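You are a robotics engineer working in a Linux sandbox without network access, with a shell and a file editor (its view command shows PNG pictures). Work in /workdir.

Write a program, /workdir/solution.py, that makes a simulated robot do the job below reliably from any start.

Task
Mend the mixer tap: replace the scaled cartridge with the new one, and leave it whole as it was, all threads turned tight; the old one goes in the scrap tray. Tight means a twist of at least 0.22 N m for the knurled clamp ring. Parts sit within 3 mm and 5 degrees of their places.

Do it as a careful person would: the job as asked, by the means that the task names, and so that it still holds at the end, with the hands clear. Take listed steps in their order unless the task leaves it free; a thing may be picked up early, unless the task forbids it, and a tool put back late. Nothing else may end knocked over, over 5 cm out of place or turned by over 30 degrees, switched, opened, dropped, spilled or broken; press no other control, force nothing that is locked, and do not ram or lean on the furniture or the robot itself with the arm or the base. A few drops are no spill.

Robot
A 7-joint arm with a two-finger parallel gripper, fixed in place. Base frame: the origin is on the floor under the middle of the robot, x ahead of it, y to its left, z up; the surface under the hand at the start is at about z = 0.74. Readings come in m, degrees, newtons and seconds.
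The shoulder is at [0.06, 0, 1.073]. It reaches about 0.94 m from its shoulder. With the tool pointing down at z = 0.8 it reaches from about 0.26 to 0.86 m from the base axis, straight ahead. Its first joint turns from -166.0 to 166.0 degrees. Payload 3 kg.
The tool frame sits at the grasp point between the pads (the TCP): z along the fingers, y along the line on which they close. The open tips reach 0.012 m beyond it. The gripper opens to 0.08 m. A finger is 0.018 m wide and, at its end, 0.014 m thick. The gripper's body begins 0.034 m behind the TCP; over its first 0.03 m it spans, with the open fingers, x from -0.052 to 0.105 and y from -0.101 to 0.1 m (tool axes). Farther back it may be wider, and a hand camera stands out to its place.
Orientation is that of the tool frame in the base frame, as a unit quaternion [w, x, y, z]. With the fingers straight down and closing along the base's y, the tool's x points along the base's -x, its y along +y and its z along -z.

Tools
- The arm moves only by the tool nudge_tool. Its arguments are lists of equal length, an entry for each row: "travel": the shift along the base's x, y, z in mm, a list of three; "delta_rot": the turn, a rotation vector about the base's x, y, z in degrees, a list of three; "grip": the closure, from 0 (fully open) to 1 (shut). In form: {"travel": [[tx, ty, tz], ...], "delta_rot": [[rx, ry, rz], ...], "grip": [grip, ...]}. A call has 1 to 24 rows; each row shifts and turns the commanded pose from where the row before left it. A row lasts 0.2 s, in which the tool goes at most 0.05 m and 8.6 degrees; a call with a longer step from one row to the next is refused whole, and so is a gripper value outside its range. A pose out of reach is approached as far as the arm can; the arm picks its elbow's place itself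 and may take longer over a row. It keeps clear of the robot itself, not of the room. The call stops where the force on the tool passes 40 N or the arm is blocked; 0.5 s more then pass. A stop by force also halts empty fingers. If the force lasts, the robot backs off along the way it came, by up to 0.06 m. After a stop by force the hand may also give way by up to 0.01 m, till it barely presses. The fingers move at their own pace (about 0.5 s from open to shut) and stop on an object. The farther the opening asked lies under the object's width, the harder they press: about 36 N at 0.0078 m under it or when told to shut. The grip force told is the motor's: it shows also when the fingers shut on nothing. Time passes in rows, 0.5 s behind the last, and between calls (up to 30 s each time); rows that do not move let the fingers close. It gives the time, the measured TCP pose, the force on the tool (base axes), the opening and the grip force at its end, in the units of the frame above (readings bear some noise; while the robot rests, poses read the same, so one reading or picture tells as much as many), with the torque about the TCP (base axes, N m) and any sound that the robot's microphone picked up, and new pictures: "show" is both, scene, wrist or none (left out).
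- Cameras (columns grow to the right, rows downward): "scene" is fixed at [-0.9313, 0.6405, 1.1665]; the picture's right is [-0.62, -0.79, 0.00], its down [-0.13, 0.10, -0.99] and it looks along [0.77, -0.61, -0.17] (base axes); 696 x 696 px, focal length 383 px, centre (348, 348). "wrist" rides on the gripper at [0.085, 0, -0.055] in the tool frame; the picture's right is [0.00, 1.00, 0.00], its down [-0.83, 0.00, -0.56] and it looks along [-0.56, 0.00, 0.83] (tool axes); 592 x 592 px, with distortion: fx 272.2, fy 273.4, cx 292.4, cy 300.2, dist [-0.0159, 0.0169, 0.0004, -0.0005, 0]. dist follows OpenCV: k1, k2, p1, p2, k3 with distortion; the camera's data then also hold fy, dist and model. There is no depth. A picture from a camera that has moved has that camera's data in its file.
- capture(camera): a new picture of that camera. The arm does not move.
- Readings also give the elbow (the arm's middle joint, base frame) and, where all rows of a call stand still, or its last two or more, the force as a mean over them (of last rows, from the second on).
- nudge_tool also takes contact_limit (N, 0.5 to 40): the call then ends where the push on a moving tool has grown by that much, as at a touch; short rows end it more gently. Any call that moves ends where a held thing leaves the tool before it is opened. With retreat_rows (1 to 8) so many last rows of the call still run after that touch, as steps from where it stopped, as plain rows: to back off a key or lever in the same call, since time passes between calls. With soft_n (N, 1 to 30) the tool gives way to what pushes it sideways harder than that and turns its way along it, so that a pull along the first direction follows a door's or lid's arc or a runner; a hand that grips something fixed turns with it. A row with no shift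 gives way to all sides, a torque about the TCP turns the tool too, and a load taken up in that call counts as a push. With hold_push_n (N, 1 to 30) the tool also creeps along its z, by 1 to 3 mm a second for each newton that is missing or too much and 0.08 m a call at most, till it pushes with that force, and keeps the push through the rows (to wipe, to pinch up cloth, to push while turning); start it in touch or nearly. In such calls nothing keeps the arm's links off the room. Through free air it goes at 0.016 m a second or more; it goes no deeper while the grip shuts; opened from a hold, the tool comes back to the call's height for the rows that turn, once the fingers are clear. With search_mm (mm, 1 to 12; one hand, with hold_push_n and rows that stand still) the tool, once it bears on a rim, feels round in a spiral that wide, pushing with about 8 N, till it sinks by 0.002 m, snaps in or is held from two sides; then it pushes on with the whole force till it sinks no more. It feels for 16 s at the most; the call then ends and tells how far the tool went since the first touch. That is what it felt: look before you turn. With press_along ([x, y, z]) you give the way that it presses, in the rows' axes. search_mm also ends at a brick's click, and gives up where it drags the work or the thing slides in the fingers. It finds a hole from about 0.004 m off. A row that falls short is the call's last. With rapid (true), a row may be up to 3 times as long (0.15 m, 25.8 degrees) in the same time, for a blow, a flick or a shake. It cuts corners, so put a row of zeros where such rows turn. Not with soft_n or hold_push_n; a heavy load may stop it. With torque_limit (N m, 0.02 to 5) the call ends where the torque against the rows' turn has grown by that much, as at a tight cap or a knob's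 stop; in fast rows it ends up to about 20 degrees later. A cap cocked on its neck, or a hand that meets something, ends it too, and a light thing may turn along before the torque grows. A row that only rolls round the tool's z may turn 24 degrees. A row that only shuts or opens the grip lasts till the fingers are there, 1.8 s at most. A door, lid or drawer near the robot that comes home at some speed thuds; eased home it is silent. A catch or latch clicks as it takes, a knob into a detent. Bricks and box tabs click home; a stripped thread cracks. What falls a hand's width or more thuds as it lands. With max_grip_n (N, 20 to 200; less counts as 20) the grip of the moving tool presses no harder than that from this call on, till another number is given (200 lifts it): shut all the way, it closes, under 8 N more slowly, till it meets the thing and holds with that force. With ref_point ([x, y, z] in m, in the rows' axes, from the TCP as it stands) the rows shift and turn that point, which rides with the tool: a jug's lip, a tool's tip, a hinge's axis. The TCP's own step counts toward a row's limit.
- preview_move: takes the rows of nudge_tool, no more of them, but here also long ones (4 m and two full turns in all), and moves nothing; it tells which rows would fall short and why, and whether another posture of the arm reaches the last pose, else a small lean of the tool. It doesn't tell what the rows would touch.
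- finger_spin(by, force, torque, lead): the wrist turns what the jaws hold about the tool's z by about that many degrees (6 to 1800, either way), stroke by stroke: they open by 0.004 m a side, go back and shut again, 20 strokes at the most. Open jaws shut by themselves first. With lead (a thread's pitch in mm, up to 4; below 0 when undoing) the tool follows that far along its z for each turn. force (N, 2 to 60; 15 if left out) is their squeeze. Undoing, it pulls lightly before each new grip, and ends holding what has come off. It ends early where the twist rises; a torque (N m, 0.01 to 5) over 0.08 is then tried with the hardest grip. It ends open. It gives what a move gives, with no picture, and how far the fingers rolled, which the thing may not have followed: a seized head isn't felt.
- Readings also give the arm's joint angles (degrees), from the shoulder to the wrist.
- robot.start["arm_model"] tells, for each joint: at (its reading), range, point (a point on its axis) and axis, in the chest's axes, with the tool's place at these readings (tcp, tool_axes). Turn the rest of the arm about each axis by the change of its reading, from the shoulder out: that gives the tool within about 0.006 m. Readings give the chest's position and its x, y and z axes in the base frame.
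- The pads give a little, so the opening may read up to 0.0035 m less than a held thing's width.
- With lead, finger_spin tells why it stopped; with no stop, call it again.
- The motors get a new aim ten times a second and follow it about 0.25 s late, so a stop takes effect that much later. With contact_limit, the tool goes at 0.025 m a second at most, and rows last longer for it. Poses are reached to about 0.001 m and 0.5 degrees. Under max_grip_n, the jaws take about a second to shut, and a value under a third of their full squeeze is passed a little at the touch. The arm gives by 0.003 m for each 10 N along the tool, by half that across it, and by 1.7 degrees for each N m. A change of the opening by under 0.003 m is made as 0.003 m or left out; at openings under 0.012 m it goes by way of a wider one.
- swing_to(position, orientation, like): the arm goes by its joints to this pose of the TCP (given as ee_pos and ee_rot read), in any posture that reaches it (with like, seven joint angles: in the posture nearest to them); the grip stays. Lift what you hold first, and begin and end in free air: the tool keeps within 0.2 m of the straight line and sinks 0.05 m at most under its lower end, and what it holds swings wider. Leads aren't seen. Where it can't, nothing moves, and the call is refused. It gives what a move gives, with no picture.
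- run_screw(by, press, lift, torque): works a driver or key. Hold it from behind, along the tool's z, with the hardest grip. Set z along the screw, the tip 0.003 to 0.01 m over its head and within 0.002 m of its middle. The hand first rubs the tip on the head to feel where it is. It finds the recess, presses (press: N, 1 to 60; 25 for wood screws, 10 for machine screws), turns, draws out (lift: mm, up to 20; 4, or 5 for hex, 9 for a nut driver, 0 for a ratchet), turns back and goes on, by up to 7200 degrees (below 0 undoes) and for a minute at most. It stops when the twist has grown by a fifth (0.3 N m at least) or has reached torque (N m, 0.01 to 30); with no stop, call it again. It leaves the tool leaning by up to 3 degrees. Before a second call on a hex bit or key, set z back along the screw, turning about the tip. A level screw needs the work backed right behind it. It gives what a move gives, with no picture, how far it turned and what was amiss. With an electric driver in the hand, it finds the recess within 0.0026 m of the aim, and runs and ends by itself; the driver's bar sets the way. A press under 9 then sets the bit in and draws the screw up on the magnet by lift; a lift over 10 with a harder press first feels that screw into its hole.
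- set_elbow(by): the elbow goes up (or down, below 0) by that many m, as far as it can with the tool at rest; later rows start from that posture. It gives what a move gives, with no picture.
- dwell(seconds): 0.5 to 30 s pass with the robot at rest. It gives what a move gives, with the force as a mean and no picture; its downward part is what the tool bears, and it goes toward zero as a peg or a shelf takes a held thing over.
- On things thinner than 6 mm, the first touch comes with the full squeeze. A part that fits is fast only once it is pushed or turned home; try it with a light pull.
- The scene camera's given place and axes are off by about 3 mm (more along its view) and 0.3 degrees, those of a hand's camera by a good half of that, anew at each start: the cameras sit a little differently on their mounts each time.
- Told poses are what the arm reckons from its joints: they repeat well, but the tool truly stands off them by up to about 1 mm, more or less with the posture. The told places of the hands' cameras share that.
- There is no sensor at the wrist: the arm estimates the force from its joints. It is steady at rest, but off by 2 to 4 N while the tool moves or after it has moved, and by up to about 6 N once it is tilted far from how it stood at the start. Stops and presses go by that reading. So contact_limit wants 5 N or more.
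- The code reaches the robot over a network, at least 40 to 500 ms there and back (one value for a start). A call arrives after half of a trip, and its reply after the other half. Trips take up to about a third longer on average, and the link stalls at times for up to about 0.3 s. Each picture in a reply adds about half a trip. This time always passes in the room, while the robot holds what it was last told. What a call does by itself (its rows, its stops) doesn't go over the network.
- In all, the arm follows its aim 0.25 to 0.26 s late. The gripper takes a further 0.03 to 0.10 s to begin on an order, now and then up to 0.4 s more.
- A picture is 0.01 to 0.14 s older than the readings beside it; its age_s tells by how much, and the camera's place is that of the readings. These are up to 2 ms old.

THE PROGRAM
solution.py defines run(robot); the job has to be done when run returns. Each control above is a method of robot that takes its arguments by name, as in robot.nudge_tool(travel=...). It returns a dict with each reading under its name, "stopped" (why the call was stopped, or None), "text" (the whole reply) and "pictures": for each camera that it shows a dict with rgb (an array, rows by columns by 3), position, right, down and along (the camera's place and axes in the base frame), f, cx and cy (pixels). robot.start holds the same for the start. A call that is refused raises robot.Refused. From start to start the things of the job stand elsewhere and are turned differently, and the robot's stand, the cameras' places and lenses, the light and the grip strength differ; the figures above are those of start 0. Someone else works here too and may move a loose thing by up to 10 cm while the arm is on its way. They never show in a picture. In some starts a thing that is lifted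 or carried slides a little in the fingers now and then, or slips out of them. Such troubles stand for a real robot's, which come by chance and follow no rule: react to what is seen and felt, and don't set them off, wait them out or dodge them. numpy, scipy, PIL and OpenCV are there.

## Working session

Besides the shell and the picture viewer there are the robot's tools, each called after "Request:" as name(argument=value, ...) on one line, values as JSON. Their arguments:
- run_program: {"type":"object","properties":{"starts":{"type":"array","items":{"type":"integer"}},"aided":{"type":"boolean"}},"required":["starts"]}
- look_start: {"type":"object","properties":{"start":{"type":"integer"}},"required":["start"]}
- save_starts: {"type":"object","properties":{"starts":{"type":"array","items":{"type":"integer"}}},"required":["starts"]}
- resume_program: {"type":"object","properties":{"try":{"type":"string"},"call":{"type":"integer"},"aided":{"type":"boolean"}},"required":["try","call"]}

Start 0 reads:
time: 0.0
ee_pos: [0.3354, 0.4328, 1.1109]
ee_rot: [-0.003, 0.004, 1.0, -0.001]
wrist_force: [0.0, 0.0, 0.0]
torque: [0.0, 0.0, 0.0]
grip_width: 0.0801
grasp_force: 0.0
joint angles: [56.8, -7.4, 0.6, 121.2, 0.4, 66.5, 57.7]
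elbow: [0.082, 0.0352, 1.397]
chest position: [-0.0, -0.0001, 1.0731]
chest axes: [[1.0, 0.0, 0.0], [0.0, 1.0, 0.0], [0.0, 0.0, 1.0]]
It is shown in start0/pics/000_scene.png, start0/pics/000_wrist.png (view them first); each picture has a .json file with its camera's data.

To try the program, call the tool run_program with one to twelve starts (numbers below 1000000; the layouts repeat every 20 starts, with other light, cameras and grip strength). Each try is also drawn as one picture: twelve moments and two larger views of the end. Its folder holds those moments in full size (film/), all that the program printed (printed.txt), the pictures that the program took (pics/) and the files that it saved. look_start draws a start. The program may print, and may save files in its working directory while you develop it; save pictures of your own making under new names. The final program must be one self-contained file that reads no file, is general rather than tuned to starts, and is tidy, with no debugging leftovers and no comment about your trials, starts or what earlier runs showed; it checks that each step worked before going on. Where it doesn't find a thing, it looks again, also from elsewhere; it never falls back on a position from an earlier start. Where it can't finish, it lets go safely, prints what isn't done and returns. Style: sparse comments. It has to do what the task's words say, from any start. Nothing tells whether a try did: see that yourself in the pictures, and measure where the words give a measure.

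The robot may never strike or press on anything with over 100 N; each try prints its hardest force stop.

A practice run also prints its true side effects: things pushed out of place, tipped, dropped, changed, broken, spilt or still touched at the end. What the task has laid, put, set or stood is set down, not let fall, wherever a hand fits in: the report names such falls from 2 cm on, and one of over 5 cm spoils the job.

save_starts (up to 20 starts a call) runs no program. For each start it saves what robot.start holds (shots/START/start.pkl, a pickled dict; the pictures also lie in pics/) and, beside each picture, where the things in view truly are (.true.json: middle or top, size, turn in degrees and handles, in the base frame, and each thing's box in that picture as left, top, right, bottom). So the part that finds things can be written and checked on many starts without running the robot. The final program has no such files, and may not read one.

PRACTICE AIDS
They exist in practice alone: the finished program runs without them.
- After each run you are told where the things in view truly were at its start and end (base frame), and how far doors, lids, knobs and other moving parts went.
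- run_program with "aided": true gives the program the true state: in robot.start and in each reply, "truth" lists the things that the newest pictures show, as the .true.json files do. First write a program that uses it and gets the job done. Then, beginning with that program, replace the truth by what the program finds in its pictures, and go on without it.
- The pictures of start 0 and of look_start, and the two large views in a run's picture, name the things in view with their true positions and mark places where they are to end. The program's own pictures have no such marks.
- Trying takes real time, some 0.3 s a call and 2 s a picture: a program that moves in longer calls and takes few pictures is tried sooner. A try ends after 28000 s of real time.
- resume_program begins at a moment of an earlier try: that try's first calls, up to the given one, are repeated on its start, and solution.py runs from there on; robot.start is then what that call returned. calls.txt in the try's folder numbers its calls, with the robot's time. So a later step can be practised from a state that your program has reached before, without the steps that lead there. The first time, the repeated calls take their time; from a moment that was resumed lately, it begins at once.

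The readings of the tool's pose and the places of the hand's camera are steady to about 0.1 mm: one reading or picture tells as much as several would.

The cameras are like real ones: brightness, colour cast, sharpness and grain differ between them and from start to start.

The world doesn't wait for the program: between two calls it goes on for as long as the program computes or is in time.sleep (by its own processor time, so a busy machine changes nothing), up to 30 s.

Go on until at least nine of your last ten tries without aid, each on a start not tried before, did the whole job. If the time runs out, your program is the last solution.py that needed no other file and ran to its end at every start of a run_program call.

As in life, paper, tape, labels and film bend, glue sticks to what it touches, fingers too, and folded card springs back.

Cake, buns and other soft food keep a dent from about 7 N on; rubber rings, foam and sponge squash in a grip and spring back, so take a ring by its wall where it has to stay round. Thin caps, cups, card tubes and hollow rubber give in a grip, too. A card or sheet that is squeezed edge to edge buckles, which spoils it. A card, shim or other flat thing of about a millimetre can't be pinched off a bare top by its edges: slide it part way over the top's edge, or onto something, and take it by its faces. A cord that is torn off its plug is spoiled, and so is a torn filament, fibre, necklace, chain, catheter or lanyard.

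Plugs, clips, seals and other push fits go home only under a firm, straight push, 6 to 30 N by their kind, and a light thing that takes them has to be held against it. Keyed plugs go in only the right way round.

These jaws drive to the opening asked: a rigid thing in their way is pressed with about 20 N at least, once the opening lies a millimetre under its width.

```bash
cd /workdir; ls -laR . | head -50; cat start0/pics/*.json; nproc; free -g; python3 -c "import cv2,scipy,numpy;print(cv2.__version__,scipy.__version__,numpy.__version__)"
```

```text
.:
total 16
drwxr-xr-x  4 agent agent 4096 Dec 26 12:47 .
drwxr-xr-x 22 root  root  4096 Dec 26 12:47 ..
drwxr-xr-x  2 agent agent 4096 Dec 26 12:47 pics
drwxr-xr-x  3 agent agent 4096 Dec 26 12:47 start0

./pics:
total 8
drwxr-xr-x 2 agent agent 4096 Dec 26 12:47 .
drwxr-xr-x 4 agent agent 4096 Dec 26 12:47 ..

./start0:
total 12
drwxr-xr-x 3 agent agent 4096 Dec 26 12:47 .
drwxr-xr-x 4 agent agent 4096 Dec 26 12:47 ..
drwxr-xr-x 2 agent agent 4096 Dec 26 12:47 pics

./start0/pics:
total 1136
drwxr-xr-x 2 agent agent   4096 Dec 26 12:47 .
drwxr-xr-x 3 agent agent   4096 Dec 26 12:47 ..
-rw-r--r-- 1 agent agent    200 Jan  1  1970 000_scene.json
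-rw-r--r-- 1 agent agent 653760 Jan  1  1970 000_scene.png
-rw-r--r-- 1 agent agent    274 Jan  1  1970 000_wrist.json
-rw-r--r-- 1 agent agent 489635 Jan  1  1970 000_wrist.png
{"position": [-0.9313, 0.6405, 1.1665], "right": [-0.6192, -0.7852, 0.0], "down": [-0.1316, 0.1038, -0.9859], "along": [0.7741, -0.6105, -0.1676], "f": 382.6, "cx": 348.0, "cy": 348.0, "age_s": 0.089}{"position": [0.2509, 0.4334, 1.1671], "right": [0.0091, 1.0, -0.0003], "down": [0.831, -0.0074, 0.5562], "along": [0.5562, -0.0053, -0.831], "f": 272.2, "cx": 292.4, "cy": 300.2, "fy": 273.4, "dist": [-0.0159, 0.0169, 0.0004, -0.0005, 0], "model": "radial", "age_s": 0.092}2
               total        used        free      shared  buff/cache   available
Mem:               3           0           3           0           0           3
Swap:              0           0           0
4.12.0 1.16.1 2.3.5
```

View /workdir/start0/pics/000_scene.png

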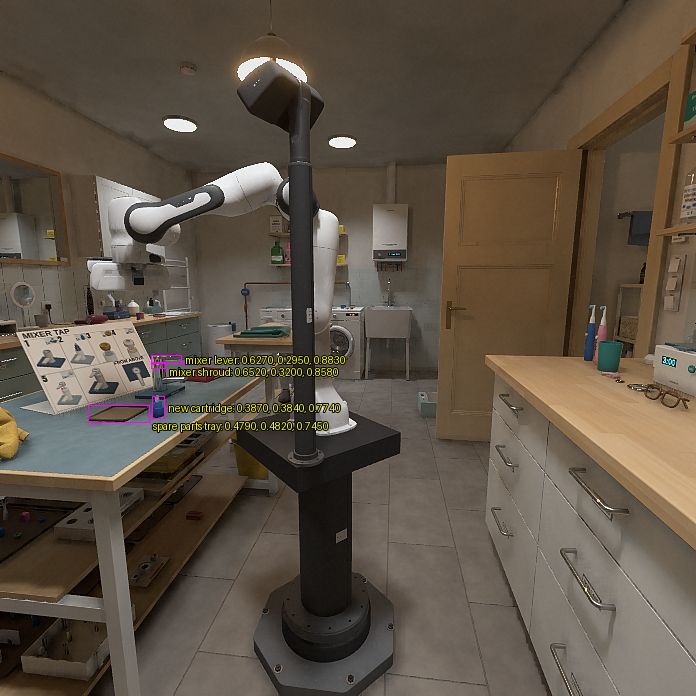

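View /workdir/start0/pics/000_wrist.png

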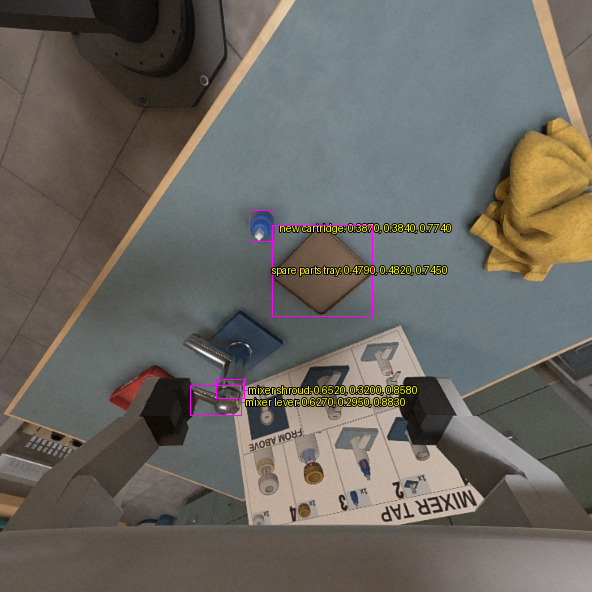

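Request:
save_starts(starts=[0,1,2,3,4,5,6,7,8,9,10,11,12,13,14,15,16,17,18,19])

```text
shots/0: start.pkl, pics/000_scene.true.json, pics/000_wrist.true.json
shots/1: start.pkl, pics/000_scene.true.json, pics/000_wrist.true.json
shots/2: start.pkl, pics/000_scene.true.json, pics/000_wrist.true.json
shots/3: start.pkl, pics/000_scene.true.json, pics/000_wrist.true.json
shots/4: start.pkl, pics/000_scene.true.json, pics/000_wrist.true.json
shots/5: start.pkl, pics/000_scene.true.json, pics/000_wrist.true.json
shots/6: start.pkl, pics/000_scene.true.json, pics/000_wrist.true.json
shots/7: start.pkl, pics/000_scene.true.json, pics/000_wrist.true.json
shots/8: start.pkl, pics/000_scene.true.json, pics/000_wrist.true.json
shots/9: start.pkl, pics/000_scene.true.json, pics/000_wrist.true.json
shots/10: start.pkl, pics/000_scene.true.json, pics/000_wrist.true.json
shots/11: start.pkl, pics/000_scene.true.json, pics/000_wrist.true.json
shots/12: start.pkl, pics/000_scene.true.json, pics/000_wrist.true.json
shots/13: start.pkl, pics/000_scene.true.json, pics/000_wrist.true.json
shots/14: start.pkl, pics/000_scene.true.json, pics/000_wrist.true.json
shots/15: start.pkl, pics/000_scene.true.json, pics/000_wrist.true.json
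shots/16: start.pkl, pics/000_scene.true.json, pics/000_wrist.true.json
shots/17: start.pkl, pics/000_scene.true.json, pics/000_wrist.true.json
shots/18: start.pkl, pics/000_scene.true.json, pics/000_wrist.true.json
shots/19: start.pkl, pics/000_scene.true.json, pics/000_wrist.true.json
```

```bash
cd /workdir; ls -R shots/0; cat shots/0/pics/*.true.json; echo; python3 -c "
import pickle
d=pickle.load(open('shots/0/start.pkl','rb'))
for k,v in d.items():
    if k=='pictures':
        for c,p in v.items(): print(c,{a:(b if a!='rgb' else b.shape) for a,b in p.items()})
    else: print(k,':',v)
"; pip list 2>/dev/null; which gcc g++ cc
```

```text
shots/0:
pics
start.pkl

shots/0/pics:
000_scene.json
000_scene.png
000_scene.true.json
000_wrist.json
000_wrist.png
000_wrist.true.json
{"time_s": 0.0, "things": [{"name": "new cartridge", "centre": [0.387, 0.384, 0.774], "size": [0.035, 0.037, 0.068], "yaw": 45.0, "tilt": 0, "foot_top_z": [0.74, 0.808], "box": [152, 396, 164, 418]}, {"name": "mixer shroud", "centre": [0.652, 0.32, 0.858], "size": [0.047, 0.047, 0.019], "yaw": -45.0, "tilt": 0, "foot_top_z": [0.848, 0.867], "box": [151, 362, 165, 368]}, {"name": "mixer lever", "centre": [0.627, 0.295, 0.883], "size": [0.044, 0.114, 0.03], "yaw": -45.0, "tilt": 0, "foot_top_z": [0.868, 0.898], "box": [151, 355, 181, 363]}, {"name": "spare parts tray", "centre": [0.479, 0.482, 0.745], "size": [0.13, 0.13, 0.011], "yaw": -42.0, "tilt": 0, "foot_top_z": [0.74, 0.751], "box": [88, 405, 149, 422]}]}{"time_s": 0.0, "things": [{"name": "new cartridge", "centre": [0.387, 0.384, 0.774], "size": [0.035, 0.037, 0.068], "yaw": 45.0, "tilt": 0, "foot_top_z": [0.74, 0.808], "box": [249, 210, 275, 241]}, {"name": "mixer shroud", "centre": [0.652, 0.32, 0.858], "size": [0.047, 0.047, 0.019], "yaw":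 -45.0, "tilt": 0, "foot_top_z": [0.848, 0.867], "box": [216, 379, 244, 398]}, {"name": "mixer lever", "centre": [0.627, 0.295, 0.883], "size": [0.044, 0.114, 0.03], "yaw": -45.0, "tilt": 0, "foot_top_z": [0.868, 0.898], "box": [190, 385, 241, 415]}, {"name": "spare parts tray", "centre": [0.479, 0.482, 0.745], "size": [0.13, 0.13, 0.011], "yaw": -42.0, "tilt": 0, "foot_top_z": [0.74, 0.751], "box": [272, 225, 372, 316]}]}
stopped : None
text : time: 0.0
ee_pos: [0.3354, 0.4328, 1.1109]
ee_rot: [-0.003, 0.004, 1.0, -0.001]
wrist_force: [0.0, 0.0, 0.0]
torque: [0.0, 0.0, 0.0]
grip_width: 0.0801
grasp_force: 0.0
joint angles: [56.8, -7.4, 0.6, 121.2, 0.4, 66.5, 57.7]
elbow: [0.082, 0.0352, 1.397]
chest position: [-0.0, -0.0001, 1.0731]
chest axes: [[1.0, 0.0, 0.0], [0.0, 1.0, 0.0], [0.0, 0.0, 1.0]]
time : 0.0
ee_pos : [0.3354, 0.4328, 1.1109]
ee_rot : [-0.003, 0.004, 1.0, -0.001]
wrist_force : [0.0, 0.0, 0.0]
torque : [0.0, 0.0, 0.0]
grip_width : 0.0801
grasp_force : 0.0
joint angles : [56.8, -7.4, 0.6, 121.2, 0.4, 66.5, 57.7]
elbow : [0.082, 0.0352, 1.397]
chest position : [-0.0, -0.0001, 1.0731]
chest axes : [[1.0, 0.0, 0.0], [0.0, 1.0, 0.0], [0.0, 0.0, 1.0]]
scene {'position': array([-0.9313,  0.6405,  1.1665]), 'right': array([-0.6192, -0.7852,  0.    ]), 'down': array([-0.1316,  0.1038, -0.9859]), 'along': array([ 0.7741, -0.6105, -0.1676]), 'f': 382.6, 'cx': 348.0, 'cy': 348.0, 'age_s': 0.089, 'rgb': (696, 696, 3)}
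wrist {'position': array([0.2509, 0.4334, 1.1671]), 'right': array([ 9.1e-03,  1.0e+00, -3.0e-04]), 'down': array([ 0.831 , -0.0074,  0.5562]), 'along': array([ 0.5562, -0.0053, -0.831 ]), 'f': 272.2, 'cx': 292.4, 'cy': 300.2, 'fy': 273.4, 'dist': array([-0.0159,  0.0169,  0.0004, -0.0005,  0.    ]), 'model': 'radial', 'age_s': 0.092, 'rgb': (592, 592, 3)}
arm_model : {'at': [56.83, -7.43, 0.58, 121.15, 0.37, 66.51, 57.71], 'range': [[-164.0, 164.0], [-99.0, 99.0], [-164.0, 164.0], [6.0, 174.0], [-164.0, 164.0], [-33.0, 179.0], [-209.0, 119.0]], 'point': [[0.06, 0.0, 0.0], [0.06, 0.0, 0.0], [0.0377, -0.0342, 0.3133], [0.0817, 0.0347, 0.324], [0.289, 0.3589, 0.245], [0.289, 0.3589, 0.245], [0.3359, 0.4328, 0.1377]], 'axis': [[0.0, 0.0, 1.0], [-0.8371, 0.5471, 0.0], [-0.0707, -0.1082, 0.9916], [-0.8426, 0.5386, -0.0013], [0.4935, 0.7711, -0.4024], [-0.8412, 0.5408, 0.0046], [-0.0061, -0.0009, -1.0]], 'slides': [False, False, False, False, False, False, False], 'tcp': [0.3353, 0.4327, 0.0377], 'tool_axes': [[-1.0, 0.0077, 0.0061], [0.0077, 1.0, -0.001], [-0.0061, -0.0009, -1.0]]}which: no gcc in (/usr/local/sbin:/usr/local/bin:/usr/sbin:/usr/bin:/sbin:/bin)
which: no g++ in (/usr/local/sbin:/usr/local/bin:/usr/sbin:/usr/bin:/sbin:/bin)
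which: no cc in (/usr/local/sbin:/usr/local/bin:/usr/sbin:/usr/bin:/sbin:/bin)
```

```bash
cd /workdir; python3 -c "
import json,pickle
for s in range(20):
    d=pickle.load(open(f'shots/{s}/start.pkl','rb'))
    print(s,d['ee_pos'],d['ee_rot'],d['joint angles'],d['chest position'], d['pictures']['wrist']['f'], d['pictures']['wrist']['rgb'].shape)
    T={}
    for c in ['scene','wrist']:
        for t in json.load(open(f'shots/{s}/pics/000_{c}.true.json'))['things']:
            T[t['name']]=t
    for n,t in sorted(T.items()): print('    ',n,t['centre'],t['size'],t['yaw'],t['foot_top_z'],{k:v for k,v in t.items() if k not in ('name','centre','size','yaw','foot_top_z','box','tilt')})
"
python3 -c "
from PIL import Image
for k in range(2):
    W=Image.new('RGB',(592*4,592*3))
    for i in range(10):
        W.paste(Image.open(f'/workdir/shots/{k*10+i}/pics/000_wrist.png'),(592*(i%4),592*(i//4)))
    W.resize((1776,1332)).save(f'/tmp/m{k}.png')
"
```

```text
0 [0.3354, 0.4328, 1.1109] [-0.003, 0.004, 1.0, -0.001] [56.8, -7.4, 0.6, 121.2, 0.4, 66.5, 57.7] [-0.0, -0.0001, 1.0731] 272.2 (592, 592, 3)
     mixer lever [0.627, 0.295, 0.883] [0.044, 0.114, 0.03] -45.0 [0.868, 0.898] {}
     mixer shroud [0.652, 0.32, 0.858] [0.047, 0.047, 0.019] -45.0 [0.848, 0.867] {}
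     new cartridge [0.387, 0.384, 0.774] [0.035, 0.037, 0.068] 45.0 [0.74, 0.808] {}
     spare parts tray [0.479, 0.482, 0.745] [0.13, 0.13, 0.011] -42.0 [0.74, 0.751] {}
1 [0.491, 0.2236, 1.0992] [-0.001, 0.002, 1.0, 0.0] [27.0, -11.8, 0.4, 127.6, 0.2, 64.2, 27.4] [0.0001, 0.0, 1.0729] 272.2 (592, 592, 3)
     mixer lever [0.285, 0.652, 0.883] [0.044, 0.114, 0.03] 0.0 [0.868, 0.898] {}
     mixer shroud [0.285, 0.687, 0.858] [0.047, 0.047, 0.019] 0.0 [0.848, 0.867] {}
     new cartridge [0.057, 0.608, 0.778] [0.035, 0.037, 0.068] -30.0 [0.744, 0.812] {}Traceback (most recent call last):
  File "<string>", line 10, in <module>
    for n,t in sorted(T.items()): print('    ',n,t['centre'],t['size'],t['yaw'],t['foot_top_z'],{k:v for k,v in t.items() if k not in ('name','centre','size','yaw','foot_top_z','box','tilt')})
                                                 ~^^^^^^^^^^
KeyError: 'centre'
```

View /tmp/m0.png

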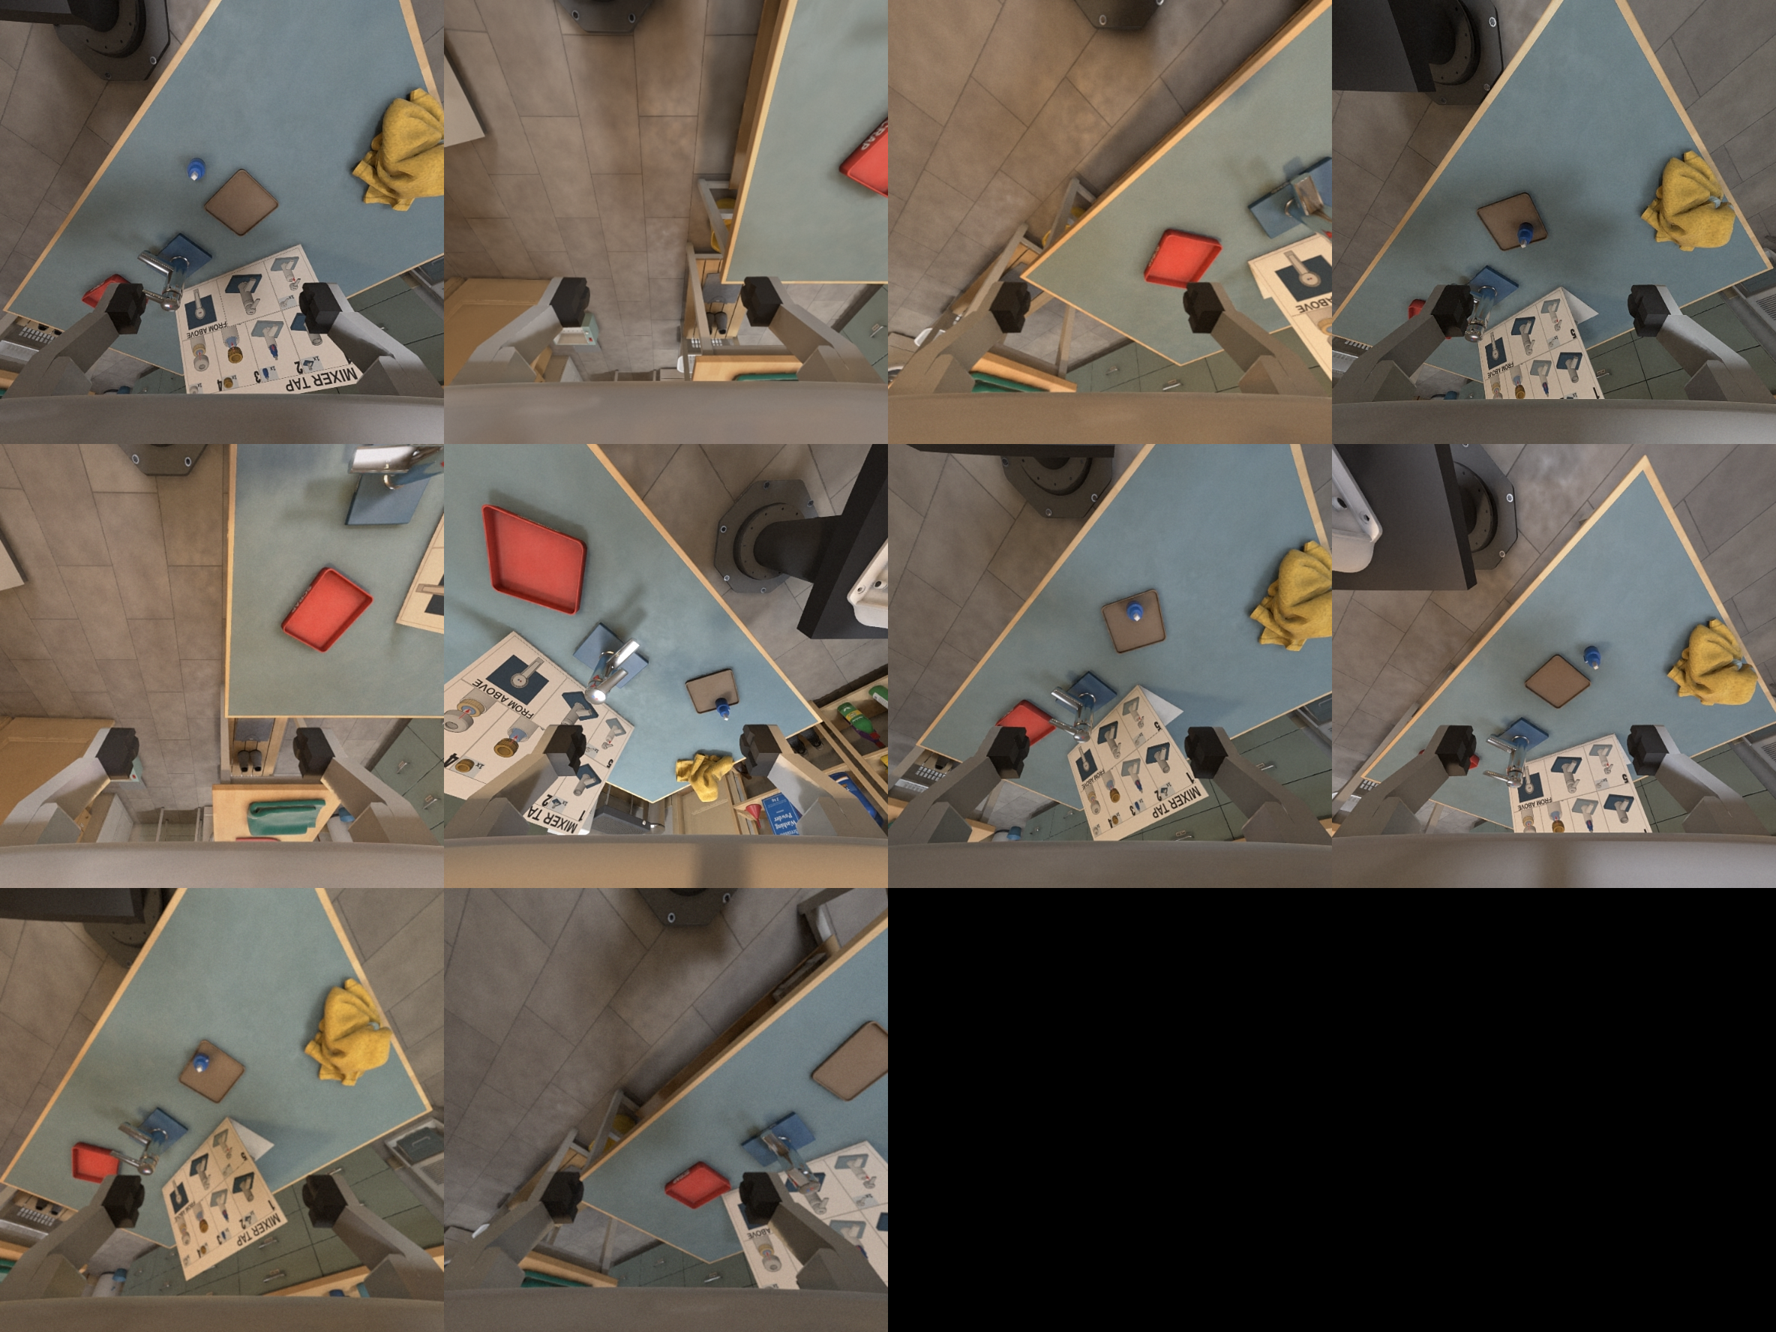

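View /tmp/m1.png

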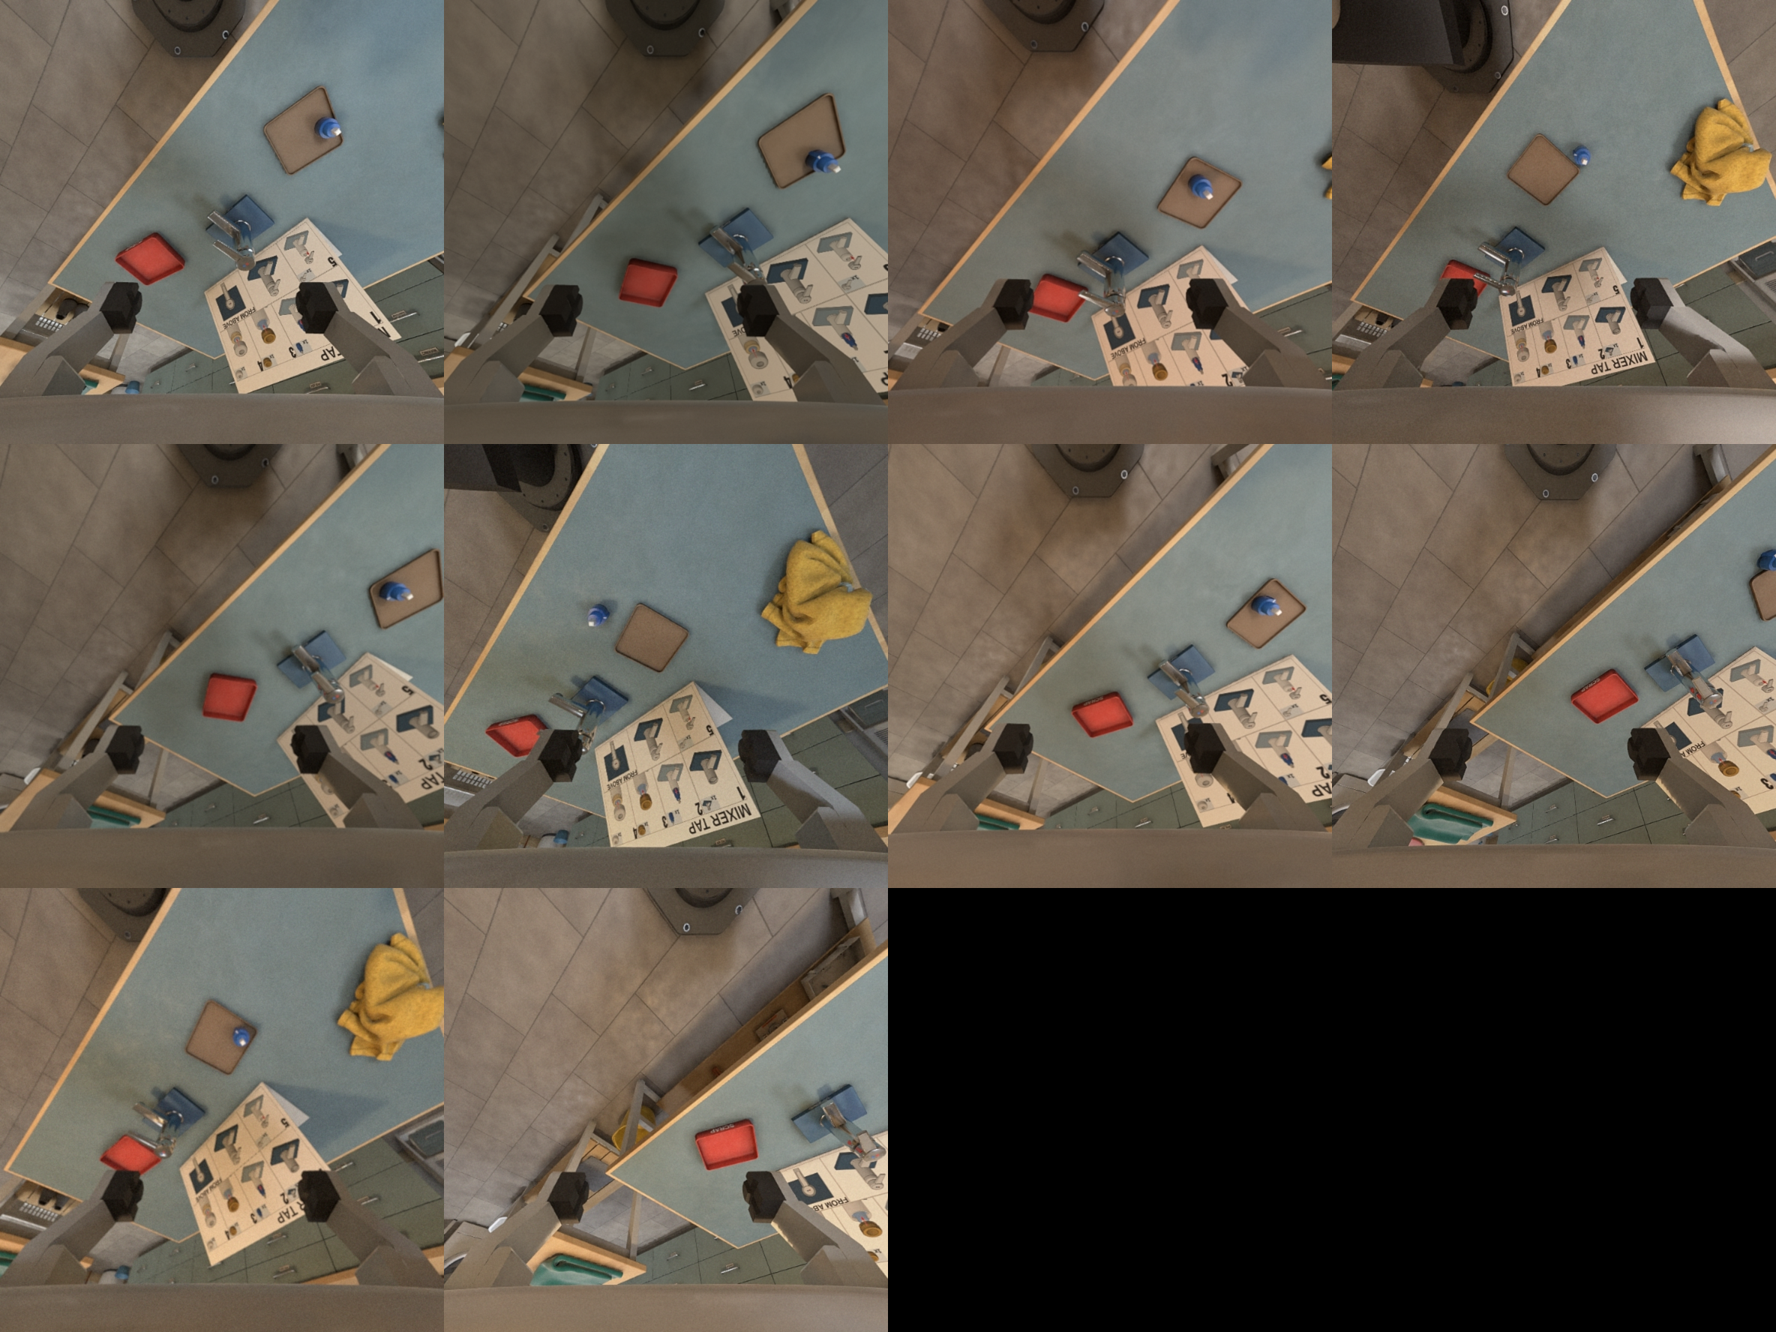

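```bash
cd /workdir; python3 -c "
import json,pickle
for s in range(20):
    d=pickle.load(open(f'shots/{s}/start.pkl','rb'))
    print(s,d['ee_pos'],d['ee_rot'],d['joint angles'], d['pictures']['wrist']['f'], d['pictures']['scene']['position'])
    T={}
    for c in ['scene','wrist']:
        for t in json.load(open(f'shots/{s}/pics/000_{c}.true.json'))['things']:
            T[t['name']]=t
    for n,t in sorted(T.items()): print('    ',n,*[v for k,v in t.items() if k not in ('name','box','tilt')])
"; cat shots/1/pics/000_scene.true.json
```

```text
0 [0.3354, 0.4328, 1.1109] [-0.003, 0.004, 1.0, -0.001] [56.8, -7.4, 0.6, 121.2, 0.4, 66.5, 57.7] 272.2 [-0.9313  0.6405  1.1665]
     mixer lever [0.627, 0.295, 0.883] [0.044, 0.114, 0.03] -45.0 [0.868, 0.898]
     mixer shroud [0.652, 0.32, 0.858] [0.047, 0.047, 0.019] -45.0 [0.848, 0.867]
     new cartridge [0.387, 0.384, 0.774] [0.035, 0.037, 0.068] 45.0 [0.74, 0.808]
     spare parts tray [0.479, 0.482, 0.745] [0.13, 0.13, 0.011] -42.0 [0.74, 0.751]
1 [0.491, 0.2236, 1.0992] [-0.001, 0.002, 1.0, 0.0] [27.0, -11.8, 0.4, 127.6, 0.2, 64.2, 27.4] 272.2 [0.642  0.1794 2.2666]
     mixer lever [0.285, 0.652, 0.883] [0.044, 0.114, 0.03] 0.0 [0.868, 0.898]
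     mixer shroud [0.285, 0.687, 0.858] [0.047, 0.047, 0.019] 0.0 [0.848, 0.867]
     new cartridge [0.057, 0.608, 0.778] [0.035, 0.037, 0.068] -30.0 [0.744, 0.812]
     scrap tray [0.506, 0.678, 0.744] [0.148, 0.128] -25.0
2 [0.4997, -0.0413, 1.0751] [0.0, 0.0, 1.0, -0.001] [-3.5, -18.4, -1.7, 137.9, -0.7, 60.5, -4.8] 272.2 [-0.2936  0.1053  2.2593]
     mixer lever [0.592, 0.33, 0.883] [0.044, 0.114, 0.03] -45.0 [0.868, 0.898]
     mixer shroud [0.617, 0.355, 0.858] [0.047, 0.047, 0.019] -45.0 [0.848, 0.867]
     new cartridge [0.434, 0.491, 0.778] [0.035, 0.037, 0.068] -156.0 [0.744, 0.812]
     scrap tray [0.777, 0.141, 0.744] [0.148, 0.128] -14.0
3 [0.2418, 0.436, 1.0898] [0.0, 0.0, 1.0, 0.0] [66.9, -13.7, 0.5, 131.0, 0.1, 62.7, 67.2] 272.2 [ 0.2262 -0.545   2.2995]
     mixer lever [0.627, 0.224, 0.883] [0.044, 0.114, 0.03] -45.0 [0.868, 0.898]
     mixer shroud [0.652, 0.249, 0.858] [0.047, 0.047, 0.019] -45.0 [0.848, 0.867]
     new cartridge [0.435, 0.377, 0.778] [0.035, 0.037, 0.068] 116.0 [0.744, 0.812]
     scrap tray [0.8, 0.04, 0.744] [0.148, 0.128] -21.0
     spare parts tray [0.422, 0.347, 0.745] [0.13, 0.13, 0.011] -70.0 [0.74, 0.751]
     yellow pyjama top [0.367, 0.727, 0.775] [[0.267, 0.669, 0.744], [0.469, 0.695, 0.746], [0.463, 0.806, 0.742], [0.314, 0.774, 0.75]] 0.865 [[0.315, 0.676, 0.742], [0.355, 0.719, 0.741], [0.459, 0.692, 0.744], [0.278, 0.726, 0.741]] 0.19 [0.451, 0.782, 0.742]
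4 [0.5014, 0.23, 1.1775] [-0.001, 0.001, 1.0, -0.001] [25.9, -11.5, 1.5, 115.8, 0.2, 75.9, 27.4] 272.2 [1.669  0.0316 1.1618]
     mixer lever [0.335, 0.502, 0.883] [0.044, 0.114, 0.03] 0.0 [0.868, 0.898]
     mixer shroud [0.335, 0.537, 0.858] [0.047, 0.047, 0.019] 0.0 [0.848, 0.867]
     new cartridge [0.025, 0.396, 0.774] [0.035, 0.037, 0.068] 131.0 [0.74, 0.808]
     scrap tray [0.582, 0.482, 0.744] [0.148, 0.128] -28.0
5 [0.0333, -0.4841, 1.132] [-0.001, 0.001, 1.0, 0.0] [-91.2, -13.1, -1.8, 124.1, -0.5, 69.0, -92.6] 272.2 [0.2088 0.0599 2.2239]
     mixer lever [0.189, -0.592, 0.883] [0.044, 0.114, 0.03] -135.0 [0.868, 0.898]
     mixer shroud [0.213, -0.617, 0.858] [0.047, 0.047, 0.019] -135.0 [0.848, 0.867]
     mixer tap body [0.195, -0.598, 0.794] [0.15, 0.163, 0.108] -135.0 [0.74, 0.848]
     new cartridge [0.363, -0.316, 0.778] [0.035, 0.037, 0.068] 166.0 [0.744, 0.812]
     scrap tray [0.004, -0.722, 0.744] [0.148, 0.128] -110.0
6 [0.3565, 0.2037, 1.153] [0.0, 0.0, 1.0, 0.001] [32.1, -36.4, 1.9, 140.9, 1.2, 75.5, 33.3] 272.2 [ 0.4829 -0.4224  2.2988]
     mixer lever [0.663, 0.118, 0.883] [0.044, 0.114, 0.03] -45.0 [0.868, 0.898]
     mixer shroud [0.687, 0.143, 0.858] [0.047, 0.047, 0.019] -45.0 [0.848, 0.867]
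     new cartridge [0.419, 0.265, 0.778] [0.035, 0.037, 0.068] 136.0 [0.744, 0.812]
     scrap tray [0.8, -0.061, 0.744] [0.148, 0.128] -48.0
     spare parts tray [0.456, 0.27, 0.745] [0.13, 0.13, 0.011] -71.0 [0.74, 0.751]
7 [0.1507, 0.383, 1.1106] [0.0, 0.0, 1.0, 0.0] [75.6, -28.9, 1.0, 141.5, 0.5, 67.4, 76.2] 272.2 [ 0.2579 -0.6764  2.243 ]
     mixer lever [0.592, 0.26, 0.883] [0.044, 0.114, 0.03] -45.0 [0.868, 0.898]
     mixer shroud [0.617, 0.284, 0.858] [0.047, 0.047, 0.019] -45.0 [0.848, 0.867]
     new cartridge [0.305, 0.477, 0.774] [0.035, 0.037, 0.068] 35.0 [0.74, 0.808]
     scrap tray [0.715, 0.028, 0.744] [0.148, 0.128] -61.0
     spare parts tray [0.396, 0.4, 0.745] [0.13, 0.13, 0.011] -44.0 [0.74, 0.751]
8 [0.3316, 0.3673, 1.1818] [0.0, 0.0, 1.0, 0.0] [51.5, -18.8, 1.8, 122.4, 0.6, 76.4, 53.0] 272.2 [ 0.4589 -0.5384  2.2863]
     mixer lever [0.627, 0.153, 0.883] [0.044, 0.114, 0.03] -45.0 [0.868, 0.898]
     mixer shroud [0.652, 0.178, 0.858] [0.047, 0.047, 0.019] -45.0 [0.848, 0.867]
     new cartridge [0.419, 0.322, 0.778] [0.035, 0.037, 0.068] -156.0 [0.744, 0.812]
     scrap tray [0.786, -0.058, 0.744] [0.148, 0.128] -21.0
9 [0.4761, -0.089, 1.1002] [0.0, 0.001, 1.0, 0.0] [-10.5, -22.5, -1.4, 137.8, -0.6, 64.7, -11.5] 272.2 [ 0.1042 -0.2837  2.3199]
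     mixer lever [0.733, 0.189, 0.883] [0.044, 0.114, 0.03] -45.0 [0.868, 0.898]
     mixer shroud [0.758, 0.214, 0.858] [0.047, 0.047, 0.019] -45.0 [0.848, 0.867]
     new cartridge [0.434, 0.371, 0.774] [0.035, 0.037, 0.068] -65.0 [0.74, 0.808]
     scrap tray [0.937, 0.015, 0.744] [0.148, 0.128] -42.0
10 [0.4226, 0.121, 1.1517] [0.0, 0.0, 1.0, 0.0] [15.8, -32.0, 2.2, 137.9, 1.2, 74.1, 17.4] 272.2 [ 0.04   -0.3953  2.3194]
     mixer lever [0.627, 0.153, 0.883] [0.044, 0.114, 0.03] -45.0 [0.868, 0.898]
     mixer shroud [0.652, 0.178, 0.858] [0.047, 0.047, 0.019] -45.0 [0.848, 0.867]
     mixer tap body [0.633, 0.159, 0.794] [0.15, 0.163, 0.108] -45.0 [0.74, 0.848]
     new cartridge [0.404, 0.336, 0.778] [0.035, 0.037, 0.068] 136.0 [0.744, 0.812]
     scrap tray [0.771, -0.085, 0.744] [0.148, 0.128] -58.0
     spare parts tray [0.421, 0.299, 0.745] [0.13, 0.13, 0.011] -54.0 [0.74, 0.751]
11 [0.4113, -0.0074, 1.1005] [0.0, -0.001, 1.0, 0.0] [0.0, -36.8, -1.1, 148.9, -0.7, 68.0, -0.6] 272.2 [ 0.2904 -0.3494  2.334 ]
     mixer lever [0.627, 0.153, 0.883] [0.044, 0.114, 0.03] -45.0 [0.868, 0.898]
     mixer shroud [0.652, 0.178, 0.858] [0.047, 0.047, 0.019] -45.0 [0.848, 0.867]
     mixer tap body [0.633, 0.159, 0.794] [0.15, 0.163, 0.108] -45.0 [0.74, 0.848]
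     new cartridge [0.445, 0.293, 0.778] [0.035, 0.037, 0.068] -40.0 [0.744, 0.812]
     scrap tray [0.81, -0.054, 0.744] [0.148, 0.128] -18.0
     spare parts tray [0.424, 0.26, 0.745] [0.13, 0.13, 0.011] -53.0 [0.74, 0.751]
12 [0.4289, 0.2345, 1.0793] [0.0, 0.0, 1.0, -0.001] [32.1, -19.4, 0.3, 138.1, 0.1, 61.3, 32.4] 272.2 [ 0.4134 -0.3738  2.3022]
     mixer lever [0.698, 0.224, 0.883] [0.044, 0.114, 0.03] -45.0 [0.868, 0.898]
     mixer shroud [0.723, 0.249, 0.858] [0.047, 0.047, 0.019] -45.0 [0.848, 0.867]
     mixer tap body [0.704, 0.23, 0.794] [0.15, 0.163, 0.108] -45.0 [0.74, 0.848]
     new cartridge [0.506, 0.415, 0.778] [0.035, 0.037, 0.068] 136.0 [0.744, 0.812]
     scrap tray [0.871, 0.081, 0.744] [0.148, 0.128] -29.0
     spare parts tray [0.537, 0.425, 0.745] [0.13, 0.13, 0.011] -25.0 [0.74, 0.751]
13 [0.2813, 0.3956, 1.1601] [0.0, 0.001, 1.0, 0.0] [59.2, -19.3, 1.4, 126.0, 0.5, 73.3, 60.5] 272.2 [ 0.0846 -0.6563  2.2586]
     mixer lever [0.592, 0.26, 0.883] [0.044, 0.114, 0.03] -45.0 [0.868, 0.898]
     mixer shroud [0.617, 0.284, 0.858] [0.047, 0.047, 0.019] -45.0 [0.848, 0.867]
     new cartridge [0.323, 0.461, 0.774] [0.035, 0.037, 0.068] -16.0 [0.74, 0.808]
     scrap tray [0.749, 0.091, 0.744] [0.148, 0.128] -34.0
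     spare parts tray [0.368, 0.375, 0.745] [0.13, 0.13, 0.011] -41.0 [0.74, 0.751]
14 [0.4727, -0.0442, 1.1701] [0.0, 0.0, 1.0, 0.0] [-4.8, -26.2, -1.1, 130.6, -0.5, 75.6, -5.7] 272.2 [ 1.1518 -1.7603  1.289 ]
     mixer lever [0.663, 0.189, 0.883] [0.044, 0.114, 0.03] -45.0 [0.868, 0.898]
     mixer shroud [0.687, 0.214, 0.858] [0.047, 0.047, 0.019] -45.0 [0.848, 0.867]
     new cartridge [0.495, 0.338, 0.778] [0.035, 0.037, 0.068] 48.0 [0.744, 0.812]
     scrap tray [0.816, -0.016, 0.744] [0.148, 0.128] -12.0
15 [0.3039, 0.4702, 1.1102] [0.0, 0.0, 1.0, 0.0] [60.7, -4.7, 1.8, 118.2, 0.2, 66.5, 62.5] 272.2 [ 0.1496 -0.5001  2.3031]
     mixer lever [0.592, 0.26, 0.883] [0.044, 0.114, 0.03] -45.0 [0.868, 0.898]
     mixer shroud [0.617, 0.284, 0.858] [0.047, 0.047, 0.019] -45.0 [0.848, 0.867]
     new cartridge [0.36, 0.34, 0.774] [0.035, 0.037, 0.068] 173.0 [0.74, 0.808]
     scrap tray [0.749, 0.037, 0.744] [0.148, 0.128] -73.0
     spare parts tray [0.425, 0.443, 0.745] [0.13, 0.13, 0.011] -31.0 [0.74, 0.751]
     yellow pyjama top [0.332, 0.762, 0.775] [[0.232, 0.705, 0.744], [0.434, 0.73, 0.746], [0.428, 0.841, 0.742], [0.278, 0.81, 0.75]] 0.865 [[0.28, 0.712, 0.742], [0.32, 0.754, 0.741], [0.424, 0.727, 0.744], [0.243, 0.761, 0.741]] 0.19 [0.416, 0.818, 0.742]
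16 [0.4361, 0.0741, 1.1602] [0.001, 0.0, 1.0, 0.0] [7.7, -32.0, 2.9, 136.6, 1.5, 75.3, 9.7] 272.2 [-0.0616 -0.1642  2.3197]
     mixer lever [0.663, 0.26, 0.883] [0.044, 0.114, 0.03] -45.0 [0.868, 0.898]
     mixer shroud [0.687, 0.284, 0.858] [0.047, 0.047, 0.019] -45.0 [0.848, 0.867]
     new cartridge [0.487, 0.425, 0.778] [0.035, 0.037, 0.068] -125.0 [0.744, 0.812]
     scrap tray [0.844, 0.062, 0.744] [0.148, 0.128] -65.0
17 [0.425, -0.0396, 1.1701] [0.0, 0.0, 1.0, 0.0] [-2.5, -35.1, -2.9, 137.4, -1.7, 77.6, -4.5] 272.2 [ 0.4903 -0.355   2.282 ]
     mixer lever [0.627, 0.295, 0.883] [0.044, 0.114, 0.03] -45.0 [0.868, 0.898]
     mixer shroud [0.652, 0.32, 0.858] [0.047, 0.047, 0.019] -45.0 [0.848, 0.867]
     new cartridge [0.391, 0.41, 0.774] [0.035, 0.037, 0.068] -31.0 [0.74, 0.808]
     scrap tray [0.765, 0.124, 0.744] [0.148, 0.128] -47.0
18 [0.4299, 0.3461, 1.1768] [0.001, 0.0, 1.0, 0.0] [42.5, -10.1, 0.6, 114.4, 0.1, 75.6, 43.1] 272.2 [ 0.4071 -0.2643  2.3008]
     mixer lever [0.663, 0.189, 0.883] [0.044, 0.114, 0.03] -45.0 [0.868, 0.898]
     mixer shroud [0.687, 0.214, 0.858] [0.047, 0.047, 0.019] -45.0 [0.848, 0.867]
     new cartridge [0.459, 0.391, 0.778] [0.035, 0.037, 0.068] -51.0 [0.744, 0.812]
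     scrap tray [0.844, 0.054, 0.744] [0.148, 0.128] -49.0
     spare parts tray [0.474, 0.347, 0.745] [0.13, 0.13, 0.011] -30.0 [0.74, 0.751]
19 [0.4561, -0.1612, 1.1427] [-0.001, 0.0, 1.0, 0.0] [-20.5, -23.5, -1.4, 132.3, -0.6, 71.2, -21.6] 272.2 [ 1.0737 -1.2806  1.1944]
     mixer lever [0.663, 0.26, 0.883] [0.044, 0.114, 0.03] -45.0 [0.868, 0.898]
     mixer shroud [0.687, 0.284, 0.858] [0.047, 0.047, 0.019] -45.0 [0.848, 0.867]
     new cartridge [0.453, 0.391, 0.778] [0.035, 0.037, 0.068] 59.0 [0.744, 0.812]
     scrap tray [0.787, 0.025, 0.744] [0.148, 0.128] -69.0
{"time_s": 0.0, "things": [{"name": "new cartridge", "centre": [0.057, 0.608, 0.778], "size": [0.035, 0.037, 0.068], "yaw": -30.0, "tilt": 0, "foot_top_z": [0.744, 0.812], "box": [477, 301, 489, 312]}, {"name": "mixer shroud", "centre": [0.285, 0.687, 0.858], "size": [0.047, 0.047, 0.019], "yaw": 0.0, "tilt": 0, "foot_top_z": [0.848, 0.867], "box": [500, 357, 512, 371]}, {"name": "mixer lever", "centre": [0.285, 0.652, 0.883], "size": [0.044, 0.114, 0.03], "yaw": 0.0, "tilt": 0, "foot_top_z": [0.868, 0.898], "box": [485, 354, 518, 369]}, {"name": "scrap tray", "top": [0.506, 0.678, 0.744], "size": [0.148, 0.128], "yaw": -25.0}]}
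```

```bash
cd /workdir; python3 -c "
from PIL import Image
W=Image.new('RGB',(696*5,696*4))
for i in range(20):
    W.paste(Image.open(f'/workdir/shots/{i}/pics/000_scene.png'),(696*(i%5),696*(i//5)))
W.resize((2000,1600)).save(f'/tmp/m0.png')
"
```

```text
(no output)
```

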